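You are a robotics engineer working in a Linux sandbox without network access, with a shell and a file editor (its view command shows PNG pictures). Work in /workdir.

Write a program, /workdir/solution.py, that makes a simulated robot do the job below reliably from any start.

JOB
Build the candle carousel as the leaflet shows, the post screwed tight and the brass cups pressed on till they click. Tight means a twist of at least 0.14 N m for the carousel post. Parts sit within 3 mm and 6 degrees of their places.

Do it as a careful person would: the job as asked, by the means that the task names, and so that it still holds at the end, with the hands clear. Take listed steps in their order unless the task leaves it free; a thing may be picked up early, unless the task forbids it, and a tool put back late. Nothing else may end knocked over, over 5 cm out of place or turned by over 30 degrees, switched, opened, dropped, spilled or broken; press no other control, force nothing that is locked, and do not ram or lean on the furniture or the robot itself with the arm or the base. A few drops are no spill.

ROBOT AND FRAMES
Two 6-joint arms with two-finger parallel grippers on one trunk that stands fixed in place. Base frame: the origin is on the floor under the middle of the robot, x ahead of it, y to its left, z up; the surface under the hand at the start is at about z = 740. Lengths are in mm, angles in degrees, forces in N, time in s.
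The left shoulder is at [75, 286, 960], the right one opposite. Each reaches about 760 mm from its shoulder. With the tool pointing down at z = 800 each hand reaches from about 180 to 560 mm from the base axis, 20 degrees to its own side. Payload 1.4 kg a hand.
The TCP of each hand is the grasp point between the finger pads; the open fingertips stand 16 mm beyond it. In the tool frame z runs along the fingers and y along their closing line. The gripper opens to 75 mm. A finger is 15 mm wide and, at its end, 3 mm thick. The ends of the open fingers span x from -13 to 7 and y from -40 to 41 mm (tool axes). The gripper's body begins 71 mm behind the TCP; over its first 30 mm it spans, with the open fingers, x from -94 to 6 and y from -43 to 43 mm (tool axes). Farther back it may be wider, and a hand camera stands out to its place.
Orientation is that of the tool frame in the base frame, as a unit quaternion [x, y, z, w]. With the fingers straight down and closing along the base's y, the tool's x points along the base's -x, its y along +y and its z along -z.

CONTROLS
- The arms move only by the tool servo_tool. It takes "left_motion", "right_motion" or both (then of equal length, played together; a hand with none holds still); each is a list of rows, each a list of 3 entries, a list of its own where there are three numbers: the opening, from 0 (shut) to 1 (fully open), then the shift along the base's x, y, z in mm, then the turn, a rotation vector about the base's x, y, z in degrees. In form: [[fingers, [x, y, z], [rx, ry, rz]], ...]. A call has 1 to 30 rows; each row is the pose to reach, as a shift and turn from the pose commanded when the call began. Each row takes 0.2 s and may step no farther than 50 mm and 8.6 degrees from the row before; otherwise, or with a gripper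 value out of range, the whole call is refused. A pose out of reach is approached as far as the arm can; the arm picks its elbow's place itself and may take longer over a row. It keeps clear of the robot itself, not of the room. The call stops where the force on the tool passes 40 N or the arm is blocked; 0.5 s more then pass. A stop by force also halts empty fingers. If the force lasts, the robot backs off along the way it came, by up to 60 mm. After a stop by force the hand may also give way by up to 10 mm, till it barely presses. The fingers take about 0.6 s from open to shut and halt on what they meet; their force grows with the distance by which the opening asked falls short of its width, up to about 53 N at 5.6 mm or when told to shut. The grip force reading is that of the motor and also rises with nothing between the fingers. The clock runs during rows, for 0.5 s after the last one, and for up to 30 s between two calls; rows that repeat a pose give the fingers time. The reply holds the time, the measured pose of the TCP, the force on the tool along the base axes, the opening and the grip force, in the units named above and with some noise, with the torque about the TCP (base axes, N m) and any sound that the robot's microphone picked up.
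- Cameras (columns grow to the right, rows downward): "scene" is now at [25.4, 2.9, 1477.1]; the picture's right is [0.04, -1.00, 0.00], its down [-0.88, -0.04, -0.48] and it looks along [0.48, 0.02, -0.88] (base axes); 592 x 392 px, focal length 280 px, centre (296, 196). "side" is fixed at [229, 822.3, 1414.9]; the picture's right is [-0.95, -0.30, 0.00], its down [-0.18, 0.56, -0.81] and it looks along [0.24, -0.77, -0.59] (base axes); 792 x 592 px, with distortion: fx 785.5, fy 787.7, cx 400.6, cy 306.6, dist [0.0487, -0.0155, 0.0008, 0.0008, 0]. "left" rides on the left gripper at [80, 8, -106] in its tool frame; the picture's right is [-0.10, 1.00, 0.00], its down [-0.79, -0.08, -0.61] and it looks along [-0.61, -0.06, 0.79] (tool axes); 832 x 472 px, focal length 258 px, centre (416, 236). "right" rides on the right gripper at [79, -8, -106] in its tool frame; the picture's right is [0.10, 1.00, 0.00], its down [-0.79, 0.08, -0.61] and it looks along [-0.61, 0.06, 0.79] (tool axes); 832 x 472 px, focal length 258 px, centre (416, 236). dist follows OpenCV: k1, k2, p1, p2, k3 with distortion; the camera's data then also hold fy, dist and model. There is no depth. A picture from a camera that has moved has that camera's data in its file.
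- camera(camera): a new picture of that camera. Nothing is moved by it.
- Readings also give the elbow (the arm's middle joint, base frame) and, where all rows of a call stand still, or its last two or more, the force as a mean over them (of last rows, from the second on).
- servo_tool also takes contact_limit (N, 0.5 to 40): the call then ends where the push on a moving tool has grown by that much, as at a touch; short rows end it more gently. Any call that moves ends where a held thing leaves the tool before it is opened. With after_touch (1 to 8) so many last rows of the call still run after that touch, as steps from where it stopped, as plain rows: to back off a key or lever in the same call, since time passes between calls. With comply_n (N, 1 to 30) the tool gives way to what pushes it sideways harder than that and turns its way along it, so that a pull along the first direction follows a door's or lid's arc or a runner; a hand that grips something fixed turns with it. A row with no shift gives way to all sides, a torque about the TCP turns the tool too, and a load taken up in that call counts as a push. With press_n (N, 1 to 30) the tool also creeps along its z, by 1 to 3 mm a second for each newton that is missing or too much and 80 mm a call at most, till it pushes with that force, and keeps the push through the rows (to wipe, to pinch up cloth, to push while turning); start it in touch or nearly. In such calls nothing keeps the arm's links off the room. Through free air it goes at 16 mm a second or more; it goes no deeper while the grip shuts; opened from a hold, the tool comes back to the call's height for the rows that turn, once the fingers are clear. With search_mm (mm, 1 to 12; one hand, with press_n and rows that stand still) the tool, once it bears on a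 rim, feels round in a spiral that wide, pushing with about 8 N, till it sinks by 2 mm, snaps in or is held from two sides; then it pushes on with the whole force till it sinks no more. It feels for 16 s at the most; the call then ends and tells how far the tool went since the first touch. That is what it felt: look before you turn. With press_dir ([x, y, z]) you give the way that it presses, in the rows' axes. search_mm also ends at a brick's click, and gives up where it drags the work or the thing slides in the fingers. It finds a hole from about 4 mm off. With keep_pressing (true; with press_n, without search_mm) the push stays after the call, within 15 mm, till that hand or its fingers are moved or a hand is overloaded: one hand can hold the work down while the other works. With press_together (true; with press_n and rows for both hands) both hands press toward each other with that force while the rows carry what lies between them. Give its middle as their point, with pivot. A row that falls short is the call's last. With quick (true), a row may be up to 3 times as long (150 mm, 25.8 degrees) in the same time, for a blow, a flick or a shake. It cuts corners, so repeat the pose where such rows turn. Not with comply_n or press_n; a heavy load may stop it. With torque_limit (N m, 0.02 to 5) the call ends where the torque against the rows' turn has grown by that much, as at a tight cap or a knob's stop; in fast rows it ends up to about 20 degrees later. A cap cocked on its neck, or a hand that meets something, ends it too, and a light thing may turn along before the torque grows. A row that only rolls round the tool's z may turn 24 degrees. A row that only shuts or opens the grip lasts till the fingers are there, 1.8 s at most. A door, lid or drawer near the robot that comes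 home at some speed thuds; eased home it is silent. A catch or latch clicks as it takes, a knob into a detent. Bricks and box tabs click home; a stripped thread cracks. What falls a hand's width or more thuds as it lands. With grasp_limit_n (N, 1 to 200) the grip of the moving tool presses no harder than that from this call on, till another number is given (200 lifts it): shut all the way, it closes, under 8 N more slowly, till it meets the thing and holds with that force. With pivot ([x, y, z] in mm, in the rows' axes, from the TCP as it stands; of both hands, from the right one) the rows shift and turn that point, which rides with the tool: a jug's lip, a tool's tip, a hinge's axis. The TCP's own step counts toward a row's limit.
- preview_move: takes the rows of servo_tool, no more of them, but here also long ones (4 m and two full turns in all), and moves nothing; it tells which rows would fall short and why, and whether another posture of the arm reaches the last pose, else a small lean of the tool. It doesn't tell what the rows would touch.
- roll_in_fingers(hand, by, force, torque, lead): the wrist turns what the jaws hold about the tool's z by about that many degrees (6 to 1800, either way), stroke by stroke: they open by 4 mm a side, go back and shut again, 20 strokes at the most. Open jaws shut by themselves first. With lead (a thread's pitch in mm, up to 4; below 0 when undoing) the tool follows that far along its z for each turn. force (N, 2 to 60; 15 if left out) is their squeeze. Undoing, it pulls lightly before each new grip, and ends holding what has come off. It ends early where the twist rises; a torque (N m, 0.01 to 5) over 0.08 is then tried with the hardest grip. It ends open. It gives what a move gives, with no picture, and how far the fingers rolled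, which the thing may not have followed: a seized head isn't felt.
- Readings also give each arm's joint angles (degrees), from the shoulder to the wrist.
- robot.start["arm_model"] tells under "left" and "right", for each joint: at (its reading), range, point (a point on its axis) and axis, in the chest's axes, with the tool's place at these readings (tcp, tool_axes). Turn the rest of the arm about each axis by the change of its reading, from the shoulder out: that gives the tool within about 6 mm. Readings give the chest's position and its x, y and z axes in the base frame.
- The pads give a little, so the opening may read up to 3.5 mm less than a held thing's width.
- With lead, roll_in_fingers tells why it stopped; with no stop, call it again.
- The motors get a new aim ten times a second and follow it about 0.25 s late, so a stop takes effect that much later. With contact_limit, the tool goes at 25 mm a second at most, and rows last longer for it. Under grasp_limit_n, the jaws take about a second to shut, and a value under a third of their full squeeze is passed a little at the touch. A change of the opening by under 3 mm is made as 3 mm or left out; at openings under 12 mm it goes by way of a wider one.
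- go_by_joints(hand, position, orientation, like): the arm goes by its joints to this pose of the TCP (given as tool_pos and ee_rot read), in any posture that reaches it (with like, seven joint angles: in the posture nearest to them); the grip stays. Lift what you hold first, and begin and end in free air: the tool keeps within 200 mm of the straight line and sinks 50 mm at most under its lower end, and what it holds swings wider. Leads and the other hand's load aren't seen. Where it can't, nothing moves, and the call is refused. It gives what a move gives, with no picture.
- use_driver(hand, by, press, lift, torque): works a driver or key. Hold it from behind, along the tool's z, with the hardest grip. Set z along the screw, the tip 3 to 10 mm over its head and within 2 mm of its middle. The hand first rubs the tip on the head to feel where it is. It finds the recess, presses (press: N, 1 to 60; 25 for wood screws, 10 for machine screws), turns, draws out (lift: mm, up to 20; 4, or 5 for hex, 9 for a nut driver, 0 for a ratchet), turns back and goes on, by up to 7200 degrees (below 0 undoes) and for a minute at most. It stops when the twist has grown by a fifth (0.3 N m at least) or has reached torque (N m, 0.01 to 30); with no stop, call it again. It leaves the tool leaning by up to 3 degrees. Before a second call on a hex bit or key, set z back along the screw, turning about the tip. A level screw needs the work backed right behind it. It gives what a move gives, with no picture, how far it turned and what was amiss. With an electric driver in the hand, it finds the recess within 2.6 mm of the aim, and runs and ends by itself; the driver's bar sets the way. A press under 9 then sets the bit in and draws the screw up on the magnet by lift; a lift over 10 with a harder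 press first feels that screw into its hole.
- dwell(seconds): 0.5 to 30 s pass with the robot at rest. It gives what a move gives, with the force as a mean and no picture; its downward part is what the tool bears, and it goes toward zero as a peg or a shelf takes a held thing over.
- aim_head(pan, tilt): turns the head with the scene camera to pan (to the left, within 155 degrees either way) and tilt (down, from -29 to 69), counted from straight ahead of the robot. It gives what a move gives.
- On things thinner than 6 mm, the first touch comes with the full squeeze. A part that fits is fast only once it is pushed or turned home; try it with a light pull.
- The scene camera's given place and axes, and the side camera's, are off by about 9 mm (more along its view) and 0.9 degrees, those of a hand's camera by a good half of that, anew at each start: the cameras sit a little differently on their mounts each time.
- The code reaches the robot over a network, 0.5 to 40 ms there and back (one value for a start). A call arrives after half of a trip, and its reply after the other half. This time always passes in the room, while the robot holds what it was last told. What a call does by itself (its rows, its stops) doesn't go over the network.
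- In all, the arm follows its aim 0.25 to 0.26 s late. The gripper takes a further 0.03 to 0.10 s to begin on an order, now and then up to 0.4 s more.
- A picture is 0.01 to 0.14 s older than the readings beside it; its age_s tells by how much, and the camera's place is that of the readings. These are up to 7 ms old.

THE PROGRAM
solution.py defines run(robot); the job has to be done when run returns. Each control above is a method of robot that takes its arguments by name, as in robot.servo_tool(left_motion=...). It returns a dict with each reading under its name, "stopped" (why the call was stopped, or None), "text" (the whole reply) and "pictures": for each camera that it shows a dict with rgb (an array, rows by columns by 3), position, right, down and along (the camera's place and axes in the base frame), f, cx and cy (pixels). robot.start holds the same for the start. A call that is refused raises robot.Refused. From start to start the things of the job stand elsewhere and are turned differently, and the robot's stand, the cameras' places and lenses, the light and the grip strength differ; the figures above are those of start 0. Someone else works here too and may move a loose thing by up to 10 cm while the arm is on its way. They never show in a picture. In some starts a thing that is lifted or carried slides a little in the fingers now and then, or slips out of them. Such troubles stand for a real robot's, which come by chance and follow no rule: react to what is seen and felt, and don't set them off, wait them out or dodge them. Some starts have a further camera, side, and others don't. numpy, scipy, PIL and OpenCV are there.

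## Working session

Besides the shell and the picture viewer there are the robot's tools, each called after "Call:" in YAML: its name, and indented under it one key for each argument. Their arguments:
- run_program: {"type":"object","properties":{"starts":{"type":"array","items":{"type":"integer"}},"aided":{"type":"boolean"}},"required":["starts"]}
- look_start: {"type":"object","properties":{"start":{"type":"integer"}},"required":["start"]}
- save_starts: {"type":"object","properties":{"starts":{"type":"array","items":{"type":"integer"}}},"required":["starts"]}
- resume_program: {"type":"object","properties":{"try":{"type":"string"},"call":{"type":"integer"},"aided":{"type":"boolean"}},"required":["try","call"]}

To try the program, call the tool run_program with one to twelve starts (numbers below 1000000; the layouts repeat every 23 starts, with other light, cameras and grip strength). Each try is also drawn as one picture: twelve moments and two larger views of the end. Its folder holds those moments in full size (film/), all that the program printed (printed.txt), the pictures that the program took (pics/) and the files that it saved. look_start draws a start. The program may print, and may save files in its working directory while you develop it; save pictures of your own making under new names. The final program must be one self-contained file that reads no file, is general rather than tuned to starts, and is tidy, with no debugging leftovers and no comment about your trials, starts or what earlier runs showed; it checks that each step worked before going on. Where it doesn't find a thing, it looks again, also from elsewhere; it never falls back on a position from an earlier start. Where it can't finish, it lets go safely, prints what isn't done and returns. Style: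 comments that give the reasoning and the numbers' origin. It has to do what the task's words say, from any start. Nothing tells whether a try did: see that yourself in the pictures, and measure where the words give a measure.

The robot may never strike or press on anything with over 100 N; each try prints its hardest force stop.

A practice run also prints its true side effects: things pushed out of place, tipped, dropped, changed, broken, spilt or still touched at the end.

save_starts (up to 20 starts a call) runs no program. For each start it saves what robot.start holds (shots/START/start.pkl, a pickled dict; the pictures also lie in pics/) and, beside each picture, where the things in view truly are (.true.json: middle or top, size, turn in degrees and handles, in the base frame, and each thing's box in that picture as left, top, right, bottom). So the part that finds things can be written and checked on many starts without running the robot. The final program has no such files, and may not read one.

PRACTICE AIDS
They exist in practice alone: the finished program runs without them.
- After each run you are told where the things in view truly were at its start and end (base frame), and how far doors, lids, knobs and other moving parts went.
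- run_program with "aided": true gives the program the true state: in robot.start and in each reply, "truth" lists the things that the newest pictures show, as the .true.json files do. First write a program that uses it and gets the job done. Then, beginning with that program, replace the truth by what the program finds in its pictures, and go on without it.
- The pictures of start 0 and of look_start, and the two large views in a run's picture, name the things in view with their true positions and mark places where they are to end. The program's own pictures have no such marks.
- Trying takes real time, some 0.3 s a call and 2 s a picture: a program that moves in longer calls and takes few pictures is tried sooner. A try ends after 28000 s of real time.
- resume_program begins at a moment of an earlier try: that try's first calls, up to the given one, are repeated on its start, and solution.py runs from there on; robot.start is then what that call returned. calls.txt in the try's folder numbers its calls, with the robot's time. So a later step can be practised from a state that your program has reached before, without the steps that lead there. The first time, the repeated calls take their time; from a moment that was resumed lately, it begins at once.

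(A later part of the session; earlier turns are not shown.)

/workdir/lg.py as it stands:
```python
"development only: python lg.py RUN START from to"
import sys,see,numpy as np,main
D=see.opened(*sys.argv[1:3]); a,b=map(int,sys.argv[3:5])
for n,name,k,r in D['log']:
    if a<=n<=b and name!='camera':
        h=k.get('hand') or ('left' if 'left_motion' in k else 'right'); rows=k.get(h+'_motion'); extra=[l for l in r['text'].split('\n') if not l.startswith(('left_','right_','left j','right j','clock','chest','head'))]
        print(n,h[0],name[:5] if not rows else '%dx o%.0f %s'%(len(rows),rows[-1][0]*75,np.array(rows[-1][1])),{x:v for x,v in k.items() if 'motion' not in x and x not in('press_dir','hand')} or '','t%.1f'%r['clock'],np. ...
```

```bash
cd /workdir; cat runs/039_start23/trace.txt | cut -c1-260; cat see.py; cat fl.py
```

```text
50 stock [449.2  -4.7] po1 tr4 cu4 ca4 hu1 va6 []
50 post r 5 =2.1 1s w18.2 -0.7,5.1,43.0' 0.5,-2.2,14.2' [ 1.5,2.6,6.7 0.1,0.9,4.0 1.8,2.2,0.8 1.2,1.8,0.9' ] 1.2,1.8,0.9 1.2,1.8,0.9 chk [-0.1 -0.1  0.1] 0.97
72 screw [ 1.5 -1.5  0. ]
147 tree r 3 =2.7 3s w42.9 TROUBLE a tree is not where it was
180 stock [450.1  -4.1] po0 tr4 cu4 ca4 hu1 va6 [('tree', 97)]
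180 tree r 3 =3.1 3s w28.1 0.2,3.7,44.3' -2.1,-0.4,10.9' [ -0.2,1.8,9.2 0.5,1.4,6.6 0.3,0.4,1.3 -0.3,-0.6,1.2' ] -0.3,-0.6,1.2 -0.3,-0.6,1.2 chk [-0.1  0.2  0.6] 0.84
205 tree r 3 =3.7 2s w27.7 -2.2,-2.9,45.6' 0.5,-1.4,14.2' [ 0.4,0.1,6.9 -1.5,0.9,3.9 -0.7,0.6,1.7 -0.2,0.7,2.0' ] -0.2,0.7,2.0 -0.8,1.5,1.4 P1 0 -0.8,1.5,1.4 chk [-0.3  0.4  0.2] 0.92
226 tree r 6 =5.8 3s w42.6 TROUBLE a tree is not where it was
262 stock [450.1  -4.7] po0 tr2 cu4 ca4 hu1 va6 [('tree', 96)]
262 tree r 7 >5.8 7s w28.1
281 tree l 3 =3.2 1s w27.7 0.1,-1.0,41.3' 1.0,1.3,16.2' [ -0.2,0.9,5.0 -0.6,0.5,4.9 -0.8,0.2,4.9 0.3,-0.1,5.2' -1.4,0.8,1.0 -0.7,0.2,0.3' ] -0.7,0.2,0.3 -0.7,0.2,0.3 chk [-0.2  0.3  0.3] 0.92
305 tree r 22 >17.0 4s w37.2 TROUBLE something keeps the fingers from a tree
349 stock [449.3  -4.5] po0 tr1 cu4 ca4 hu1 va6 [('tree', 97)]
349 TROUBLE no hand can bring a tree to its seat
380 stock [451.3  -4.3] po0 tr1 cu4 ca4 hu1 va6 []
380 tree r 19 >13.0 3s REPLAN w38.0
382 tree l 3 >8.3 3s w27.7
399 tree l 4 =3.6 1s w27.7 -0.2,-5.1,43.6' -1.2,0.8,14.5' [ -0.7,-0.9,5.1 -0.0,-0.3,3.7 -0.0,0.0,0.8 0.2,0.7,0.9' ] 0.2,0.7,0.9 0.2,0.7,0.9 chk [0.3 0.3 0.1] 0.89
419 cup r 4 =2.2 5s w23.6 1.3,3.3,40.9' -1.8,0.4,14.5' [ 0.1,0.8,6.8 -0.0,1.2,7.2 0.1,0.7,7.3 -0.3,0.8,7.0' -2.2,-1.4,5.2 -2.4,-0.4,4.6 -1.5,-0.9,2.1 -1.9,-1.2,2.5' ] P6 26 -6.3,-1.9,-4.0 chk [0.6 0.  0.6] 0.90
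451 cup r 6 =4.5 8s w23.6 0.6,-4.7,42.5' 1.5,0.3,11.6' [ -0.8,1.5,4.1 -0.6,1.3,4.1 0.1,-0.6,3.7 -1.6,0.1,2.7' ] P4 17 -6.3,-1.5,-5.5 chk [-0.4 -0.9  0.9] 0.83
476 cup r 7 =6.9 5s w23.9 -0.4,0.8,41.5' 1.6,-0.8,15.6' [ -1.3,1.3,3.3 -1.1,1.3,3.2' ] P4 18 -5.2,1.1,-6.0 chk [ 0.1 -0.5 -0.6] 0.75
499 cup l 25 >9.4 3s w23.6
520 cup r 5 =2.2 1s w23.6 1.3,-0.2,39.1' -1.6,-1.1,9.9' [ 0.0,0.5,9.8 -0.2,0.4,6.6 0.1,0.1,6.4 -0.5,0.6,7.1' 0.5,-0.4,7.5 0.2,2.9,7.1 1.2,1.7,7.1 0.7,1.6,7.1' 1.7,1.2,7.4 0.2,2.9,7.5 0.9,0.6,7.2 ] 0.9,0.6,7.2 1.1,2.4,10.1 1.9,1.3,20.7' 2.2,1.1,24.0' [ -1.0,-1.
566 candle r 4 =2.2 5s w12.9 2.7,0.2,45.4' -0.6,-0.6,22.6' [ 0.9,2.1,11.7 0.9,2.1,11.8 1.3,-0.1,9.4 -0.1,1.2,9.1' 0.7,3.5,6.8 1.5,1.4,6.0' ] 1.5,1.4,6.0 2.7,0.7,-1.2 P1 0 2.7,0.7,-1.2 chk [-0.1 -0.1 -0.1] 0.95
592 candle r 5 =2.3 4s w12.9 -1.2,5.5,48.3' -0.7,-0.9,21.3' [ 1.8,2.2,10.2 1.4,2.7,7.7 1.5,2.8,3.1 0.6,2.1,3.0' ] 0.6,2.1,3.0 1.0,2.8,0.7 P1 0 1.0,2.8,0.7 chk [-0.4 -0.5  0. ] 0.90
614 candle r 4 =2.3 2s w12.9 -0.0,-0.5,48.0' -0.7,0.8,20.3' [ -0.3,1.6,11.8 -0.6,-0.0,10.6 0.2,1.2,9.1 -0.9,1.2,8.7' 0.3,3.3,6.6 0.0,2.8,5.7' ] 0.0,2.8,5.7 0.3,3.2,-1.5 P1 0 0.3,3.2,-1.5 chk [-0.4 -0.   0.2] 0.93
638 candle r 5 =3.2 0s w12.9 -3.0,1.9,41.9' -0.8,1.5,20.8' [ 1.9,-0.1,9.9 2.8,0.5,8.3 2.7,1.0,3.6 2.2,0.8,3.7' ] 2.2,0.8,3.7 2.8,1.5,-1.2 P1 1 2.8,1.5,-1.2 chk [-0.2 -0.2 -0.3] 0.91
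659 hub l 5 =2.2 0s w55.1 2.6,-3.3,56.9' -2.4,-0.5,24.0' [ 0.7,-1.8,21.4 0.3,-1.5,18.1 0.8,0.4,11.5 -0.5,-0.3,11.2' ] -0.5,-0.3,11.2 0.3,-0.9,4.7 0.7,-0.3,0.1 P2 0 0.7,-0.3,0.1 chk [0.  0.3 0.6] 0.90
683 vane l 58 >9.0 6s w13.7
700 vane l 170 >15.3 5s w8.0
720 vane l 4 =3.8 4s w9.1 -1.1,4.3,45.5' -0.3,-0.9,18.3' [ -1.5,-0.5,10.0 -0.9,0.4,9.9' -0.4,2.5,7.8 -0.9,0.4,8.2' -1.5,-0.5,3.6 -1.0,0.3,3.4' ] -1.0,0.3,3.4 0.0,-0.3,0.2 P1 1 0.0,-0.3,0.2 chk [1.3 0.4 1.1] 0.95
746 vane r 15 >6.6 11s w11.0
762 vane r 4 =4.0 4s w9.1 5.1,-1.5,46.2' -2.2,-1.0,15.8' [ -0.8,-0.2,13.8 -1.2,-0.3,13.7' -0.5,0.2,13.2 -0.6,-0.2,13.1' -1.4,-0.3,11.8 -0.5,-1.0,11.7' -0.4,0.5,9.6 -0.5,-1.0,10.0' -0.9,-0.7,6.8 -0.7,-1.1,6.0' ] -0.7,-1.1,6.0 0.4,-0.9,2.6 -0.3,-0.2,0.6 P2 1 -0.
792 vane l 20 >8.2 8s w11.0
811 vane r 1 =5.2 10s REPLAN w20.1
814 vane r 20 >9.0 10s w11.4
830 vane r 1 =7.2 12s w9.5 -2.4,0.2,44.4' 0.0,3.8,24.0' [ -0.6,1.5,6.3 -0.1,0.5,7.1' ] -0.1,0.5,7.1 -0.1,1.4,1.3 P1 1 -0.1,1.4,1.3 chk [ 2.4 -0.9 -0.2] 0.81
857 vane l 20 >8.6 6s w11.0 TROUBLE a vane slipped out of the left hand
900 stock [448.8  -4.1] po0 tr1 cu0 ca0 hu0 va3 [('tree', 94)]
900 TROUBLE no hand can bring a tree to its seat
931 stock [448.7  -4.1] po0 tr1 cu0 ca0 hu0 va3 [('tree', 95)]
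931 TROUBLE no hand can bring a tree to its seat
962 stock [448.1  -4.5] po0 tr1 cu0 ca0 hu0 va3 [('tree', 97)]
962 TROUBLE no hand can bring a tree to its seat
"development only: python see.py RUN START n1 n2 .. -> v/a.png with overlays; no numbers lists the shots"
import sys,glob,pickle,os,cv2,numpy as np,main,vw
np.set_printoptions(precision=1,suppress=True,linewidth=190)
def opened(run,k):
    d=f'/workdir/runs/{int(run):03d}_start{k}'; D=pickle.load(open(d+'/dev.pkl','rb')); F=sorted(glob.glob(d+'/pics/*.png'),key=lambda f:int(os.path.basename(f).split('_')[0]))
    for s,f in zip(D['shots'][::-1],F[::-1]): s['file']=f
    D['by']={s['n']:s for s in D['shots']}; return D
def shot(s):
    S=main.Shot(dict(rgb=np.ascontiguousarray(cv2.imread(s['file'])[...,::-1]),f=s['f'],cx=s['centre'][0]+.5,cy=s['centre'][1]+.5),s['eye']); S.tool=s['tool']; S.width=s['width']; S.hidden=S.mask(main.gripper(S.width),S.tool,2); return S
def draw(S,fits,half=(110,90),z=2,at=None):
    c=np.int32(S.project(main.apply(S.tool,[0,0,12]) if at is None else at)); x0=int(np.clip(c[0]-half[0],0,832-2*half[0])); y0=int(np.clip(c[1]-half[1],0,472-2*half[1]))
    im=cv2.resize(np.ascontiguousarray(S.raw[y0:y0+2*half[1],x0:x0+2*half[0],::-1]),None,fx=z,fy=z,interpolation=cv2.INTER_CUBIC); im=np.uint8(255*(im/255)**.75)
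    for shape,pose in fits:
        e=main.find_edges(S,shape,pose,2); uv=S.project(main.apply(pose,e[0]))
        for p,q,w in zip(uv,e[2],e[3]): cv2.circle(im,tuple(np.int32((p-[x0,y0]+.5)*z)),0,(0,255,0) if w>.2 and main.norm(p-q)<1.1 else (255,0,255),-1)
    return im
if __name__=='__main__':
    o=dict(a.split('=') for a in sys.argv[1:] if '=' in a); A=[a for a in sys.argv[1:] if '=' not in a]; ims=[]; lab=[]
    if len(A)==2:
        for s in opened(*A)['shots']:
            if s['tag']!='pictures': print(s['n'],s['arm'][0],s['tag'],*['%s %.2f/%d %s'%(f['shape'],f['share'],f['count'],main.gap(f['pose'],f['prior'])) for f in s['fits']])
        sys.exit()
    k=A[1]
    for a in A[2:]:
        if ':' in a: k,a=a.split(':')
        s=opened(A[0],k)['by'][int(a)]; last={f['shape']:f for f in s['fits']}; h=int(o.get('h',90))
        ims.append(draw(shot(s),[] if 'raw' in o else [(getattr(main,n),f['pose']) for n,f in last.items() if n!='?'],(min(int(h*1.2),416),min(h,236)),float(o.get('z',2)))); lab.append(f'{k}:{a}')
    vw.montage(ims,int(o.get('c',3)),'v/a.png',lab)
"development only: python fl.py RUN START:N .. ; the last picture of the step that begins at call N, with its fits"
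import sys,see,main,numpy as np,vw,cv2
from off import desc
ims=[];lab=[]
for a in sys.argv[2:]:
    k,n=a.split(':'); D=see.opened(sys.argv[1],k); n=int(n); nxt=min([m for m in D['marks'] if m>n]+[1e9])
    s=[s for s in D['shots'] if n<s['n']<=nxt and s['tag']!='pictures'][-1]; f=s['fits'][-1]; S=see.shot(s); f0=[g for g in s['fits'] if g['shape']==f['shape']][0]
    print(a,s['n'],s['tag'],f['shape'],'%.2f'%f['share'],desc(f0['prior']),main.gap(f['pose'],f0['prior']))
    ims.append(see.draw(S,[(getattr(main,f['shape']),f0['prior'])],(170,125),1.3,main.apply(f0['prior'],getattr(main,f['shape']).middle))); lab.append(a)
vw.montage(ims,3,'v/a.png',lab)
```

```bash
cd /workdir; python see.py 39 23 | sed -n 1,60p | cut -c1-220 | awk '$1>140 && $1<320'; python lg.py 39 23 146 156 200; python lg.py 39 23 226 236 200
```

```text
146 r thread_left BASE 0.88/438 [ 0.5 -0.4 -0.  -0.1 -0.1  0.3] BASE 0.88/438 [ 0.5 -0.4 -0.  -0.1 -0.1  0.3] POST 0.88/171 [ 0.1 -0.  -0.2 -0.  -0.1 -0. ]
149 r take TREE 0.00/63 [ 0.  0.  0.  0.  0. -0.] TREE 0.00/71 [ 0.  0.  0.  0. -0.  0.]
183 r take TREE 0.98/62 [-0.4  0.3 -0.4  0.   0.   0.4]
186 r take TREE 0.92/86 [ 0.1 -0.9  1.5  0.   0.1 -0.6]
195 r observe TREE 0.81/63 [-0.1  1.4  1.2  0.2  0.1  0. ] BASE 0.88/427 [-2.2 -2.1  2.   0.1 -0.3  0.2] BASE 0.88/427 [-2.2 -2.1  2.   0.1 -0.3  0.2]
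197 r observe TREE 0.81/63 [ 0.   1.3  1.2  0.1 -0.   0. ] BASE 0.90/425 [ 1.4 -1.  -0.1 -0.  -0.  -0.2]
201 r observe TREE 0.81/63 [-0.2  0.   0.1 -0.   0.2 -0. ] BASE 0.92/381 [-0.  -0.2 -0.2  0.1  0.  -0. ]
205 r install BASE 0.87/487 [-0.5 -0.8  0.6 -0.1  0.   0.1] TREE 0.84/74 [-0.7  0.1 -0.1  0.2  0.6 -0. ]
207 r take TREE 0.95/61 [ 2.5 -0.8 -0.5 -0.  -0.  -0. ]
210 r take TREE 0.90/88 [-0.2 -1.3  1.9 -0.1 -0.   0.4]
215 r observe TREE 0.85/61 [-0.  -0.8  0.6 -0.3  0.   0. ] BASE 0.50/456 [ 2.2  3.3  0.1  0.2 -0.4  0.2] BASE 0.87/441 [ 2.6  3.6 -0.5 -0.1 -0.3  0.1]
217 r observe TREE 0.82/60 [ 0.1 -0.6  0.6 -0.  -0.   0. ] BASE 0.76/507 [-0.6  0.9 -0.2  0.   0.   0.1]
221 r observe TREE 0.82/60 [-0.  -0.   0.1 -0.1 -0.   0. ] BASE 0.81/436 [ 0.4 -1.  -0.2 -0.1 -0.  -0.1]
226 r install BASE 0.85/532 [ 0.7 -0.5  0.7  0.1  0.  -0.1] TREE 0.92/76 [-0.1  0.1 -0.3  0.4  0.2 -0.1]
228 r take TREE 0.92/84 [-0.5  1.2  1.2 -0.1  0.1 -0.4]
231 r take TREE 0.24/42 [-0.7  2.3 -1.   0.  -0.   0. ] TREE 0.26/39 [-9.   1.8 -2.4  0.  -0.   0.3]
265 r take TREE 0.83/103 [-3.8  1.7  1.4 -0.1  0.   0.4] TREE 0.83/105 [-0.9 -1.3  1.6 -0.1  0.   2. ]
268 r take TREE 0.85/111 [ 0.6 -1.6 -0.5 -0.  -0.  -0. ]
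276 r set_down TREE 0.81/89 [ 0.2  0.2  0.5 -0.2  0.  -0. ]
284 l take TREE 0.91/58 [ 0.6 -1.2 -0.8 -0.1 -0.1 -0.2]
287 l take TREE 0.91/77 [-0.4  0.2  1.1  0.  -0.  -1. ]
293 l observe TREE 0.87/53 [-0.1  0.6  1.  -0.8  0.2 -0. ] BASE 0.89/484 [ 1.1  0.4  2.6 -0.1 -0.3  0.6] BASE 0.89/484 [ 1.1  0.4  2.6 -0.1 -0.3  0.6]
295 l observe TREE 0.81/54 [-0.   0.4  1.  -1.2  0.1 -0. ] BASE 0.87/549 [-0.7 -1.1 -0.1  0.1 -0.1 -0.4]
299 l observe TREE 0.91/54 [-0.1  0.5  1.  -1.   0.1 -0. ] BASE 0.84/572 [-0.4  0.  -0.5  0.1  0.1  0. ]
301 l observe TREE 0.92/53 [-0.   0.2  0.   0.4 -0.1  0. ] BASE 0.81/569 [ 0.1  0.2  0.5 -0.1 -0.   0. ]
305 l install BASE 0.87/540 [ 0.1  0.   1.1 -0.1 -0.   0.2] TREE 0.92/71 [-0.6  0.3 -0.2  0.3  0.3 -0.1]
308 r take TREE 0.83/75 [ 0.3  1.8  1.2 -3.6 -0.7 -2.3] TREE 0.81/74 [-4.7  1.6  0.9 -3.1 -0.9 -6.5] TREE 0.51/51 [-3.2 -0.7  0.5  0.  -0.  -1.5]
311 r take TREE 0.79/105 [-0.1  0.2 -0.6 -1.8  0.1  0.4]
147 r 6x o75 [-0.  -0.7 35. ]  t294.5 [448.4 -10.  897.5] F [-0.2 -0.6 -0.8] Mz -0.01 w 74.9 
148 r 21x o42 [-164.5 -178.3  -57.1]  t302.4 [ 285.1 -185.6  840.2] F [-0.8 -0.3  0.8] Mz -0.02 w 42.9 
150 r 1x o42 [ 1.1  2.1 -0.3]  t303.2 [ 284.1 -184.3  839.5] F [-1.4 -1.4 -0.3] Mz 0.05 w 42.9 
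151 r 5x o42 [ 0.3 -0.4 29.9]  t304.7 [ 284.  -184.9  867.3] F [ 0.   0.3 -0.9] Mz 0.01 w 42.9 
152 r 14x o42 [ -36.3 -203.7   95. ]  t308.1 [ 249.1 -389.9  964.5] F [ 1.2 -0.6 -0.3] Mz 0.0 w 42.9 
154 r 11x o42 [  0. 210.   0.]  t310.9 [ 250.  -181.8  964.2] F [-1.4 -1.8 -0.5] Mz 0.04 w 42.9 
156 r 12x o42 [ 30. 150. -20.]  t313.9 [278.3 -30.  945.4] F [-0.8 -1.7 -1.1] Mz 0.01 w 42.9 
227 r 15x o42 [ 143.8 -218.6   21.1]  t433.4 [ 634.6 -257.5  846.4] F [0.6 0.4 0.9] Mz 0.0 w 42.6 
229 r 2x o42 [ -0.5   1.5 -13.8]  t434.4 [ 633.8 -256.   831.4] F [3.7 1.5 0.5] Mz 0.04 w 42.6 
230 r 5x o42 [ -0.2  -2.7 -51.9] {'contact_limit': 20} t437.1 [ 635.6 -256.7  778.1] F [-7.4 -0.4  1.3] Mz 0.0 w 42.6 
232 r 1x o42 [1.5 4.5 4.4]  t438.0 [ 634.6 -256.1  778.5] F [-1.  -1.1 -0.5] Mz 0.0 w 42.6 
233 r 4x o42 [ 0.2 -0.1 29.9]  t439.3 [ 635.  -255.8  805. ] F [ 4.7 -0.1  0.1] Mz 0.04 w 42.6 
234 r 20x o42 [-373.9  -92.9  157.1]  t443.8 [ 262.8 -350.1  966.2] F [0.9 1.1 1.1] Mz -0.05 w 42.6 
236 r 10x o42 [ -0. 210.   0.]  t446.4 [ 261.5 -138.4  967.4] F [-2.1 -1.5 -0.7] Mz 0.04 w 42.6 
```

View /workdir/runs/039_start23/film.png

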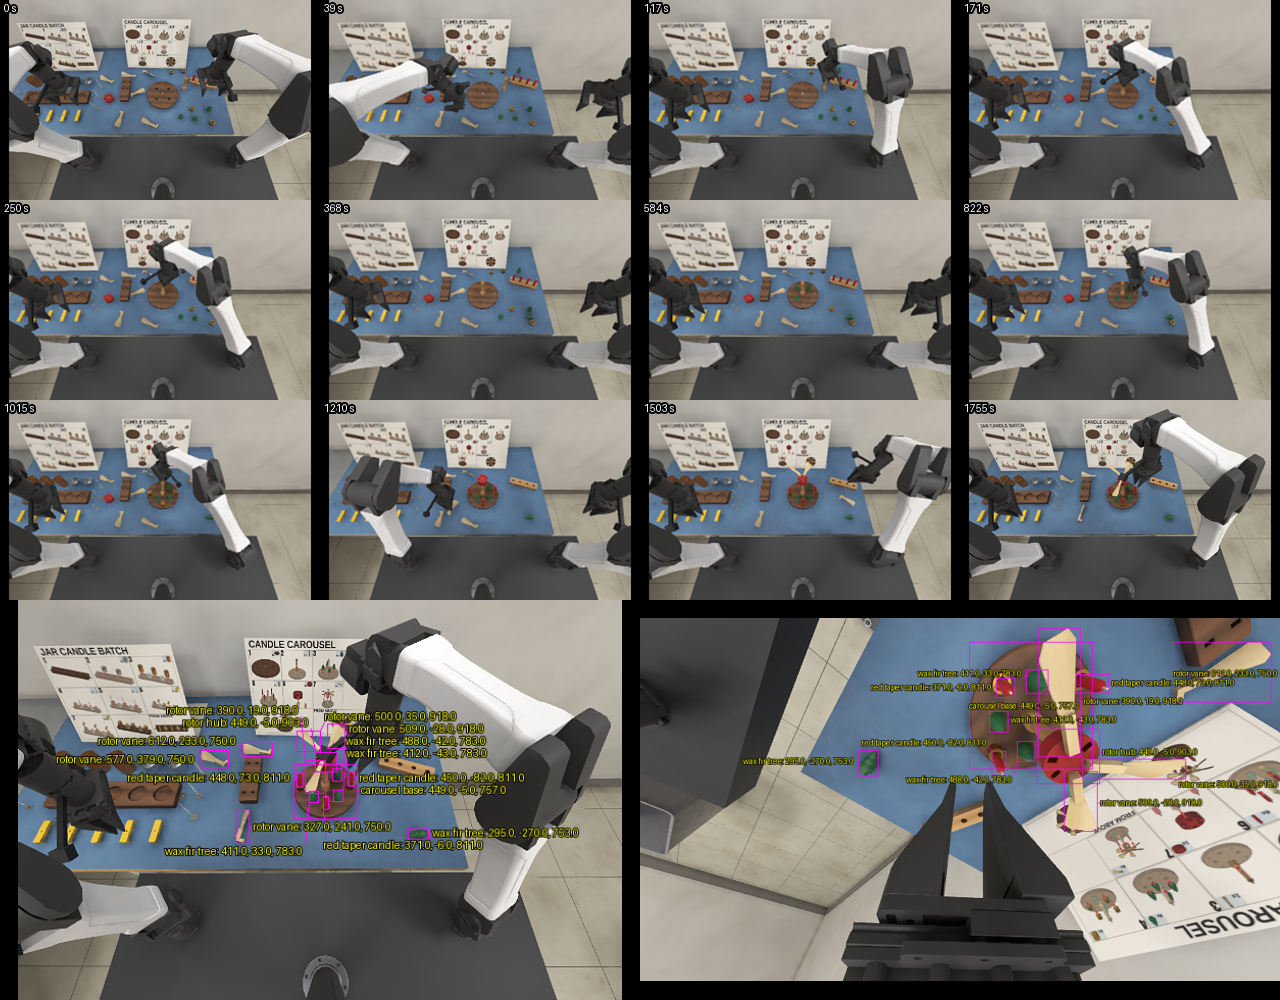

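```bash
cd /workdir; python see.py 39 23 149 228 231 308 311 382 h=150 z=1.3; python lg.py 39 23 305 322 200; cat off.py
```

```text
306 l 20x o38 [-254.6  400.   160.1]  t584.2 [230.2 431.3 981. ] F [-0.4 -2.1 -1.1] Mz 0.05 w 38.8 
307 r 20x o37 [  63.6  169.4 -140.4]  t588.7 [ 292.2 -260.1  837.6] F [-0.1 -0.1  0. ] Mz -0.04 w 38.0 
309 r 4x o37 [  0.5   2.4 -15.8]  t590.2 [ 293.2 -257.8  821.8] F [-0.8 -2.2  0.7] Mz -0.03 w 38.0 
310 r 5x o37 [  0.1  -1.  -46.3] {'contact_limit': 20} t592.6 [ 292.4 -258.7  780.6] F [-1.3 -1.1  4.3] Mz 0.12 w 38.0 
312 r 2x o37 [ 1.  1. -5.]  t593.6 [ 293.2 -258.9  781.6] F [-2.6 -0.2  7.6] Mz 0.19 w 37.6 
313 r 2x o37 [ 0.2  0.3 -5. ]  t594.5 [ 293.6 -258.6  782.9] F [-2.9  0.  10.8] Mz 0.29 w 37.6 
314 r 2x o37 [-0.1  0.1 -5. ]  t595.4 [ 293.8 -258.1  783.7] F [-2.9  0.2 13.3] Mz 0.31 w 37.6 
315 r 5x o37 [ -0.4  -0.4 -23.6] {'contact_limit': 20} t597.0 [ 297.1 -255.6  787.4] F [-9.3  4.2 29.6] Mz 0.78 w 37.2 
316 r 2x o37 [-3.3 -2.1 -5.1]  t597.9 [ 296.7 -255.3  787.7] F [-6.9  5.3 31.4] Mz 0.72 w 37.2 
317 r 2x o37 [-3.  -2.3 -5.1]  t598.8 [ 295.8 -256.2  786.7] F [-7.2  5.6 31.9] Mz 0.77 w 37.2 
318 r 2x o37 [-2.3 -1.6 -5.1]  t599.7 [ 294.7 -258.   785.6] F [-7.9  6.  34.8] Mz 0.89 w 37.2 
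319 r 9x o37 [ 6.1  7.  64.3]  t602.0 [ 297.6 -255.   792.7] F [0.  0.2 5.2] Mz 0.02 w 38.0 
320 r 4x o37 [ 1.4  0.  29.8]  t603.4 [ 292.9 -257.2  813.6] F [ 0.3  0.  -0.2] Mz 0.03 w 38.0 
321 r 21x o37 [  -7.8 -157.   149.6]  t608.1 [ 283.9 -413.2  964.1] F [ 0.  -0.3  0.1] Mz 0.02 w 38.0 
"development only: offline look at checkpoints"
import dev,main,numpy as np,glob,time
from main import *
def ck(run,k,n):
    j=dev.load(f'/workdir/runs/{int(run):03d}_start{k}/ck_{n}.pkl'); j.__class__=main.Builder; return j
def desc(p):
    up=p[2,:3]; return '(%.0f,%.0f,%.0f) yaw %.0f up %s'%(*p[:3,3],heading(p[:,0]),np.round(up,1))
def plot(j,extra=(),path='v/a.png',scale=1.3):
    "top view: x up, y left"
    W,H=int(1300*scale),int(640*scale); im=np.full((H,W,3),60,np.uint8); f=lambda p:np.int32(np.c_[(650-np.atleast_2d(p)[:,1])*scale,(780-np.atleast_2d(p)[:,0])*scale])
    if j.bare is not None:
        for q in f(CORNER+CELL*np.argwhere(j.bare)): cv2.circle(im,tuple(q),3,(110,90,70),-1)
    c=j.clutter[j.clutter[:,2].argsort()]
    for p,q in zip(c,f(c)): v=int(min(255,90+(p[2]-740)*1.5)); cv2.circle(im,tuple(q),3,(v,v,v),-1)
    cv2.circle(im,tuple(f(j.base[:3,3])[0]),int(100*scale),(40,70,120),-1)
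    col=dict(post=(120,170,220),tree=(0,200,0),cup=(0,220,255),candle=(0,0,255),hub=(60,60,220),vane=(170,230,250))
    def sh(shape,pose,c,t=-1):
        for pc in shape.pieces:
            h=cv2.convexHull(f(apply(pose,pc))); cv2.fillConvexPoly(im,h,c) if t<0 else cv2.polylines(im,[h],True,c,t)
    for p in j.parts: sh(p.shape,p.pose,col[p.kind.name])
    for shape,pose,c in extra: sh(shape,pose,c,1)
    if path: cv2.imwrite(path,im)
    return im
def first(k):
    "the newest first-look checkpoint of a layout"
    f=sorted(g for g in glob.glob(f'/workdir/runs/*_start{k}/ck_50.pkl'))[-1]; j=dev.load(f); j.__class__=main.Builder
    for a in j.arms: a.reading=forward(a.side,view_posture(a,PARKED))
    return j
```

View /workdir/v/a.png

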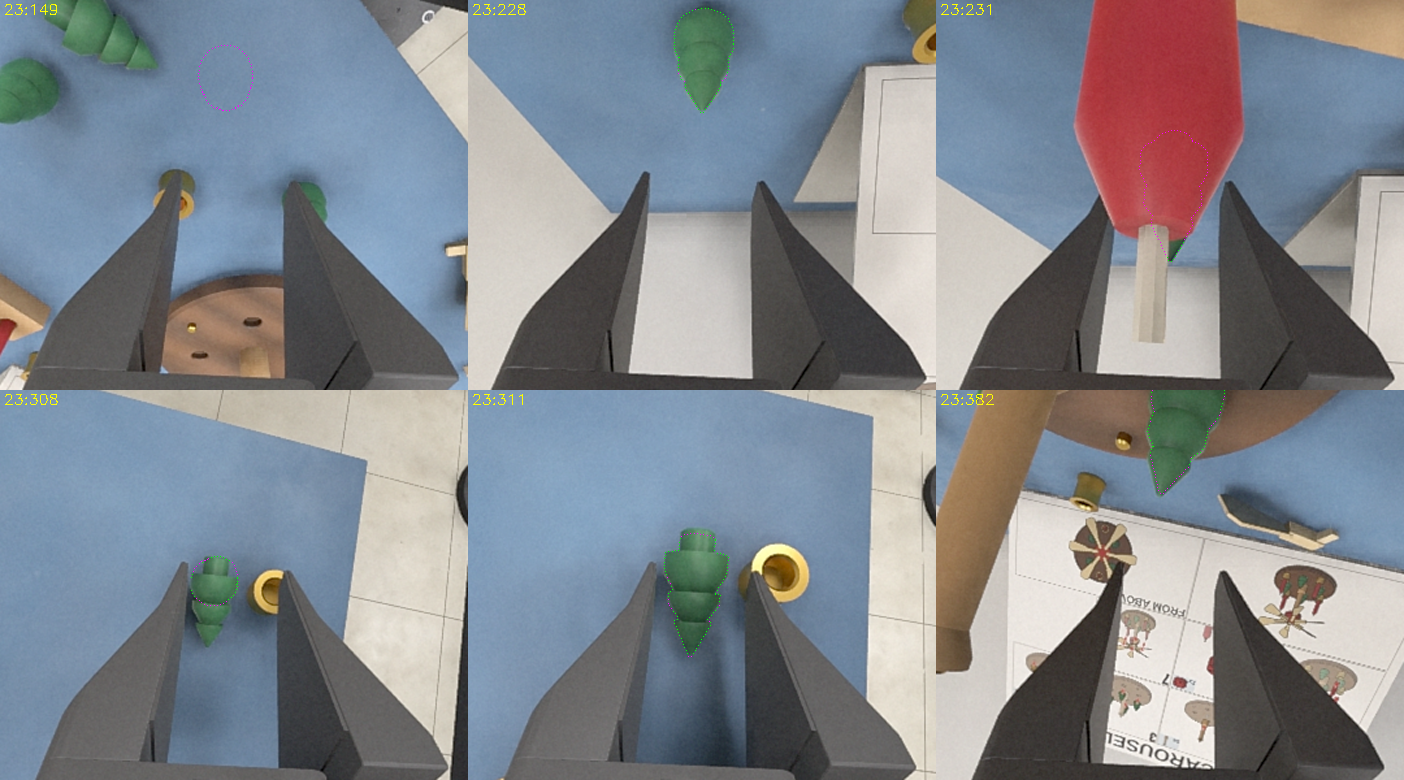

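```bash
cd /workdir; sed -n '9,60p' runs/039_start27/trace.txt | cut -c1-250; python see.py 39 27 | cut -c1-200 | awk '$1>295 && $1<620'
```

```text
273 cup l 4 =2.1 10s w23.2 -3.5,-0.0,38.6' 0.0,-2.6,18.0' [ -0.1,-0.2,5.3 -0.5,0.4,2.2 -0.7,0.6,2.4' ] P3 14 -1.7,0.1,-3.5 chk [1.  1.1 0.8] 0.96
297 cup r 4 =2.2 3s w23.6 TROUBLE a cup slipped out of the right hand
339 stock [438.8  55.1] po0 tr0 cu3 ca4 hu1 va6 [('cup', 91)]
339 cup r 4 =2.2 3s w23.6 2.3,1.3,42.7' 0.5,-0.7,14.9' [ -1.4,-0.2,2.4 -1.4,-0.9,2.4' ] P6 26 -4.2,-3.6,-4.6 chk [0.9 0.5 0.3] 0.89
364 cup r 6 =4.5 4s w23.4 -3.4,-0.3,40.9' -0.6,-0.2,13.3' [ -0.9,-1.6,4.8 -1.6,-1.2,5.0 -0.5,-1.7,4.9 -0.8,-1.6,4.5' -1.9,-0.5,4.6 -0.7,-2.0,4.6 -1.9,-1.1,4.7 0.5,-0.1,3.9' 0.7,-0.8,4.0 -0.0,0.0,4.0 -0.9,-1.9,2.3 -0.9,-1.7,2.1' ] P5! 3 -0.2,-0.3,-0.2
413 cup r 13 >12.2 4s w22.8
430 cup l 8 >7.0 5s w37.6 TROUBLE something keeps the fingers from a cup
472 stock [439.   55.5] po0 tr0 cu1 ca4 hu1 va6 [('cup', 93)]
472 cup l 13 >12.1 3s w22.8
489 cup r 8 >6.8 6s w37.6 TROUBLE something keeps the fingers from a cup
530 stock [439.6  55.2] po0 tr0 cu1 ca4 hu1 va6 [('cup', 90)]
530 cup r 19 >9.0 3s w37.8 TROUBLE something keeps the fingers from a cup
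571 stock [439.7  55.5] po0 tr0 cu1 ca4 hu1 va6 [('cup', 97)]
571 cup l 14 >11.9 3s w23.2
588 cup r 25 >9.0 4s w24.4
609 cup l 4 =2.3 0s w23.6 1.1,-2.1,43.0' -1.2,1.0,13.5' [ 0.4,-0.2,4.0 -1.1,0.3,2.1 -0.8,0.7,2.0' ] P10! 35 -7.6,3.3,-14.0 -1.3,1.0,-1.3 -9.3,4.6,7.9' -2.4,3.0,14.9' [ 2.5,-0.2,7.4 3.3,-0.9,6.2 -2.3,0.8,1.6 -2.5,0.9,2.1' ] P10! 35 -10.6,3.3,-13.1 -4.
770 stock [437.9  55.9] po0 tr0 cu1 ca4 hu1 va6 []
770 cup l 4 >4.7 3s
778 cup l 5 =2.4 0s w23.6 -1.6,-1.0,40.9' -0.9,0.4,13.6' [ -0.2,-0.5,4.8 -2.1,0.6,2.4 -2.6,1.2,2.3' ] P10! 33 -14.0,3.2,-14.2 -4.1,0.8,-1.2 -14.5,6.4,9.4' -0.9,0.7,17.5' [ 1.1,-0.6,5.5 -0.3,0.1,3.8 -2.3,-0.2,2.0 -1.9,1.0,2.0' ] P10! 34 -13.6,2.9,-13.
936 stock [434.9  58.6] po0 tr0 cu1 ca4 hu1 va6 []
936 cup l 5 >4.7 3s
944 cup l 3 =2.6 0s w23.0 1.1,2.9,40.6' -0.4,0.2,14.2' [ 0.5,-1.1,3.5 -0.3,-0.9,3.7' -1.3,-0.2,1.7 -1.8,-0.4,1.5' ] P10! 37 -6.2,3.0,-12.3 -1.5,-0.5,0.4 -8.2,1.9,7.8' -2.6,1.9,14.4' [ 3.5,-1.6,10.1 3.5,-1.4,7.7 -0.3,-0.2,2.8 -0.9,0.8,3.0' ] P10! 34 -
1103 stock [434.5  59. ] po0 tr0 cu1 ca4 hu1 va6 []
1103 cup l 3 =5.5 3s -0.2,1.5,42.6' -0.4,0.6,13.8' [ -0.4,0.4,3.0 -0.7,0.1,2.7' ] P10! 37 -5.5,1.6,-12.5 -0.8,0.2,-0.4 -6.8,2.3,6.4' -3.2,1.1,15.6' [ 2.6,-0.8,9.3 2.6,-1.0,6.9 -2.5,1.3,1.8 -3.3,1.1,1.7' ] P10! 33 -7.5,2.8,-13.0 -3.1,0.9,-0.7 -8.5,3.7
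297 l install BASE 0.87/742 [ 0.7 -0.3  1.2 -0.1 -0.   0.1] CUP 0.96/69 [-0.8  0.6  1.   1.1  0.8  0.1]
300 r take CUP 0.95/56 [-0.5 -1.1  1.   0.  -0.   0.2]
303 r take CUP 0.85/75 [ 0.3 -1.5 -0.   0.   0.1 -0.4]
342 r take CUP 0.93/56 [-1.2  0.2  0.6  0.  -0.  -0.3]
345 r take CUP 0.86/76 [-0.4  0.5 -0.2 -0.   0.  -0. ]
350 r observe CUP 0.94/34 [ 1.4  0.4  1.2  0.2 -0.7 -0. ] BASE 0.87/593 [-1.4 -0.6  0.8  0.2 -0.1 -0.1] BASE 0.87/593 [-1.4 -0.6  0.8  0.2 -0.1 -0.1]
352 r observe CUP 0.78/32 [ 1.4  0.3  1.5  0.1 -0.6 -0. ] BASE 0.78/596 [ 0.2 -0.1  0.5 -0.   0.  -0.1]
354 r observe CUP 0.97/32 [ 1.   0.1  1.8  0.1 -0.5 -0. ] BASE 0.78/557 [-0.5  0.3  0.1  0.   0.   0. ]
364 r install BASE 0.79/613 [ 0.1 -0.1  0.   0.  -0.   0.1] CUP 0.89/70 [-0.6 -0.3  0.9  0.5  0.3  0.2]
366 r take CUP 0.93/73 [-2.2  2.7  0.6  0.   0.  -0. ]
369 r take CUP 0.92/64 [ 0.5 -1.7 -0.7  0.   0.  -0.4]
375 r observe CUP 0.65/34 [-0.1 -0.5 -0.6 -3.1  3.5 -0. ] CUP 0.66/35 [ 1.2  1.1 -1.6 -2.9  3.3  0. ] CUP 0.66/35 [ 1.2  1.1 -1.6 -2.9  3.3  0. ] BASE 0.82/473 [ 1.1 -1.  -0.8 -0.2  0.3 -0.2] BASE 0.8
377 r observe CUP 0.65/37 [-0.4 -0.1 -0.6 -3.5  3.8  0. ] CUP 0.68/38 [ 1.1  1.1 -1.3 -3.9  4.4  0. ] CUP 0.71/38 [ 1.1  1.  -1.2 -3.9  4.4  0. ] BASE 0.72/432 [ 0.   0.1  0.1 -0.   0.2 -0.1]
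381 r observe CUP 0.61/36 [-0.1 -0.4 -0.7 -2.8  3.2 -0. ] CUP 0.44/36 [-0.1  0.   0.3 -1.   1.2 -0. ] CUP 0.73/37 [ 1.3  1.3 -1.4 -3.6  4.  -0. ] BASE 0.74/408 [ 0.5 -0.3  0.  -0.   0.1 -0. ]
385 r observe CUP 0.56/36 [-0.2 -0.4 -1.  -1.4  1.6 -0. ] CUP 0.73/37 [ 1.1  1.1 -1.3 -3.7  4.1 -0. ] CUP 0.70/37 [ 1.1  1.1 -1.3 -3.7  4.1 -0. ] BASE 0.72/407 [-1.   0.8 -0.1 -0.   0.1  0. ]
389 r observe CUP 0.66/38 [ 0.   0.   0.1 -0.3  0.4 -0. ] CUP 0.68/38 [ 0.4  0.4 -0.1  0.   0.1 -0. ] CUP 0.66/38 [ 0.4  0.4 -0.1 -0.   0.1 -0. ] BASE 0.76/397 [-0.1  0.1  0.4  0.  -0.   0.1]
397 r observe CUP 0.76/34 [ 0.1  0.1 -0.   0.1 -0.2 -0. ] BASE 0.75/391 [ 0.6  0.4  0.3  0.  -0.1 -0.4] BASE 0.75/388 [ 0.6  0.4  0.3  0.  -0.1 -0.4]
399 r observe CUP 0.81/36 [ 0.1  0.   0.  -0.2  0.3 -0. ] BASE 0.72/437 [ 0.3 -0.4 -0.7 -0.1 -0.1  0. ]
403 r observe CUP 0.81/36 [ 0.1  0.1  0.  -0.1  0.1 -0. ] BASE 0.75/398 [ 0.2 -0.3  0.1 -0.1  0.2  0. ]
413 r install BASE 0.75/547 [-0.1  0.2  0.1  0.1 -0.3  0.2] CUP 0.72/76 [-0.2 -0.2 -0.6  1.5 -0.2 -0.1]
415 r take CUP 0.89/76 [ 0.3 -2.2 -0.7  1.  -0.6  0.9] CUP 0.89/76 [-0.5  0.7 -0.5  0.8 -0.6 -3. ] CUP 0.61/76 [-0.5  0.5  0.3 -0.   0.   0.9]
418 r take CUP 0.87/70 [ 0.6 -2.1  0.1 -0.3 -0.1  0.9]
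425 r set_down CUP 0.94/36 [ 0.2  0.  -0.2 -1.9  1.1  0.1]
433 l take CUP 0.80/51 [ 2.4  2.4  0.2 -1.2  0.6 -0.5] CUP 0.82/50 [ 0.2 -1.   0.3 -1.   1.   3. ] CUP 0.64/47 [ 0.8 -1.6  0.1 -0.  -0.   1.3]
436 l take CUP 0.80/69 [ 1.1  0.8 -0.1 -0.3  0.5  0.4]
475 l take CUP 0.84/70 [ 3.6  1.7 -1.4 -0.2  0.7 -0.5] CUP 0.83/71 [ 0.3 -0.4 -0.3  0.9 -0.6  3.2] CUP 0.59/73 [ 0.7 -0.3 -0.5  0.   0.   2.2]
478 l take CUP 0.93/69 [ 1.6  1.6  0.1  1.1 -1.2  0.1]
484 l set_down CUP 1.00/38 [-0.1  0.5 -0.9 -1.4 -0.9 -0.5]
492 r take CUP 0.60/50 [-0.1 -3.9 -0.7 -0.2  0.   0.1] CUP 0.55/51 [-1.  -1.   0.6  3.6  1.9  3.7] CUP 0.49/51 [ 1.6 -0.2 -0.3  0.   0.   2.2]
495 r take CUP 0.57/68 [-0.2  0.1  0.4  3.9  3.  -0.9] CUP 0.65/69 [-1.5 -0.9  0.2  2.1  1.4  6.5]
533 r take CUP 0.64/50 [ 0.5  1.1  0.8  3.3  2.2 -2.2] CUP 0.61/51 [ 1.2 -1.4  0.6  3.2  1.9 -6.1] CUP 0.36/45 [ 0.7 -0.2  0.1 -0.   0.  -0.6]
536 r take CUP 0.57/70 [ 0.1  0.1  0.5  1.8  1.2 -0.4] CUP 0.60/68 [-1.  -3.1  0.4  2.2  1.5  5.6]
573 l take CUP 0.86/76 [-0.6  4.  -1.4 -2.8 -1.9 -2.4] CUP 0.82/76 [  3.5  -3.4  -0.5  -2.1  -1.  -10.6] CUP 0.53/78 [ 1.9 -5.5 -0.4  0.  -0.  -1.6]
576 l take CUP 0.97/68 [ 1.   2.9 -0.6  1.   1.1 -0.7]
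583 l set_down CUP 1.00/38 [ 0.1  0.6 -1.1 -2.  -1.2 -0.1]
591 r take CUP 0.58/52 [ 1.5 -3.2 -0.4 -1.4 -1.6 -0.8] CUP 0.69/51 [-1.2 -2.   0.6  4.3  2.4 -0.1] CUP 0.35/46 [-1.   1.7  0.  -0.   0.  -0.1]
594 r take CUP 0.65/68 [ 0.3 -0.5 -0.1  1.6  0.8 -0.5]
601 r carry CUP 0.07/57 [ 0.2  0.3  0.  -0.1 -0.   0. ] CUP 0.65/63 [  5.1   5.2  -0.6   0.2  -6.3 -21.4] CUP 0.48/62 [  5.3   3.9   0.5  -2.8  -8.9 -17.5]
604 r set_down CUP 0.60/63 [-0.2 -0.2  0.1 -1.   0.4  0.1] CUP 0.62/63 [-0.5 -1.   0.3 -1.6  0.7  0.1] CUP 0.59/63 [-0.5 -1.   0.2 -1.5  0.6  0.1]
612 l take CUP 0.89/56 [-0.1 -0.3 -0.6  0.  -0.  -0.2] CUP 0.30/56 [ 2.7 -2.5  0.1  0.  -0.  -1.3]
615 l take CUP 0.88/75 [ 0.6  0.2 -1.3 -0.  -0.   0.2]
```

```bash
cd /workdir; python see.py 39 27 415 418 425 433 436 492 495 573 591 601 604 615 h=60 z=2.4 c=4; python lg.py 39 27 303 309 200;  python lg.py 39 27 433 446 200; python lg.py 39 27 495 504 200
```

```text
304 r 5x o38 [  0.8  -0.9 -14.7] {'contact_limit': 20} t519.9 [ 349.1 -201.5  760.2] F [0.6 0.2 0.4] Mz -0.02 w 38.8 
305 r 2x o0 [0. 0. 0.] {'grasp_limit_n': 30} t521.7 [ 348.7 -202.5  758.9] F [0.5 0.4 1.1] Mz -0.03 w 23.6 
306 r 4x o0 [ 0.3 -0.1 30.1]  t523.0 [ 345.5 -203.   785.6] F [ 0.5  0.3 -2.9] Mz -0.01 w 23.6 
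307 r 18x o0 [100.7 180.2  34.6]  t527.6 [449.4 -31.1 862.6] F [ 1.   0.7 -0.2] Mz 0.02 w 0.0 stopped in row 15 (right hand): the held thing left the tool; the commanded pose is now the measured one
308 r 1x o0 [0. 0. 0.]  t528.3 [449.4 -31.1 862.6] F [ 0.2  0.3 -0.9] Mz -0.04 w 0.0 
309 r 2x o12 [0. 0. 0.] {'grasp_limit_n': 200} t529.5 [449.3 -31.  862.6] F [ 0.4 -0.2 -1. ] Mz 0.0 w 12.0 
434 l 3x o38 [  2.3   2.6 -15.8]  t736.5 [283.  131.6 824. ] F [-2.  -0.9  0.4] Mz 0.03 w 37.8 stops so far: 2
435 l 5x o38 [  0.8   0.2 -45. ] {'contact_limit': 20} t738.8 [282.6 132.  780.1] F [-1.5 -0.1  2.2] Mz 0.0 w 37.8 stops so far: 2
437 l 2x o38 [ 2.1  0.6 -1. ]  t739.8 [285.7 132.6 778.8] F [-0.9 -0.8  0.5] Mz -0.04 w 37.8 stops so far: 2
438 l 5x o38 [ -0.6  -0.2 -14.1] {'contact_limit': 20} t741.4 [285.6 132.  772.6] F [-2.   0.3  6. ] Mz 0.2 w 37.6 stops so far: 2
439 l 2x o38 [-0.7  0.5 -5. ]  t742.3 [285.5 132.3 772.8] F [-2.2  0.9 10. ] Mz 0.15 w 37.6 stops so far: 2
440 l 2x o38 [-0.7  0.3 -5. ]  t743.2 [286.4 131.5 773.7] F [-2.4  1.8 14.1] Mz 0.33 w 37.6 stops so far: 2
441 l 2x o38 [-1.6  1.  -5.1]  t744.2 [286.9 131.8 773.9] F [-2.4  3.2 16.8] Mz 0.28 w 37.6 stops so far: 2
442 l 4x o38 [ 3.1 -2.6 24.1]  t745.5 [286.7 131.6 777.1] F [1.7 0.6 2.3] Mz -0.05 w 37.8 stops so far: 2
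443 l 4x o38 [ 0.6  0.1 29.8]  t746.9 [287.  131.8 801.2] F [ 0.8  0.6 -2.1] Mz -0.01 w 37.8 stops so far: 2
444 l 18x o38 [-25.4 218.2 161.3]  t751.2 [260.5 348.1 963.6] F [ 2.5  0.7 -0.9] Mz 0.02 w 37.8 stops so far: 2
446 l 10x o38 [  -0. -210.    0.]  t753.8 [261.  141.2 964.2] F [-1.9  0.6 -0.5] Mz -0.03 w 37.8 stops so far: 2
496 r 5x o38 [  0.6   0.3 -13.9] {'contact_limit': 20} t858.6 [ 305.8 -269.9  773. ] F [-2.1  0.5  6.2] Mz -0.07 w 37.6 stops so far: 2
497 r 2x o38 [-0.3  0.5 -5. ]  t859.5 [ 305.9 -269.5  773.3] F [-1.8 -1.4  9.2] Mz -0.1 w 37.6 stops so far: 2
498 r 2x o38 [-0.3  0.1 -5. ]  t860.5 [ 306.1 -269.4  773.4] F [-1.4 -0.8 11.3] Mz -0.13 w 37.6 stops so far: 2
499 r 2x o38 [-0.5  0.  -5. ]  t861.4 [ 305.9 -269.6  773.7] F [-1.9 -1.  14.9] Mz -0.14 w 37.6 stops so far: 2
500 r 3x o38 [-0.  -0.1 26.3]  t862.5 [ 303.9 -269.2  776.2] F [ 1.8 -0.8 -2.5] Mz 0.01 w 37.8 stops so far: 2
501 r 4x o38 [ 0.3  0.  30.1]  t863.9 [ 304.5 -268.7  802. ] F [ 0.1  0.3 -0.5] Mz 0.01 w 37.8 stops so far: 2
502 r 16x o38 [ -17.9 -145.4  161.2]  t867.6 [ 285.8 -412.6  962.2] F [0.5 0.6 0.4] Mz 0.02 w 37.8 stops so far: 2
504 r 10x o38 [  0. 210.   0.]  t870.3 [ 286.5 -206.2  963.4] F [ 1.8 -0.8  0.9] Mz 0.03 w 37.8 stops so far: 2
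```

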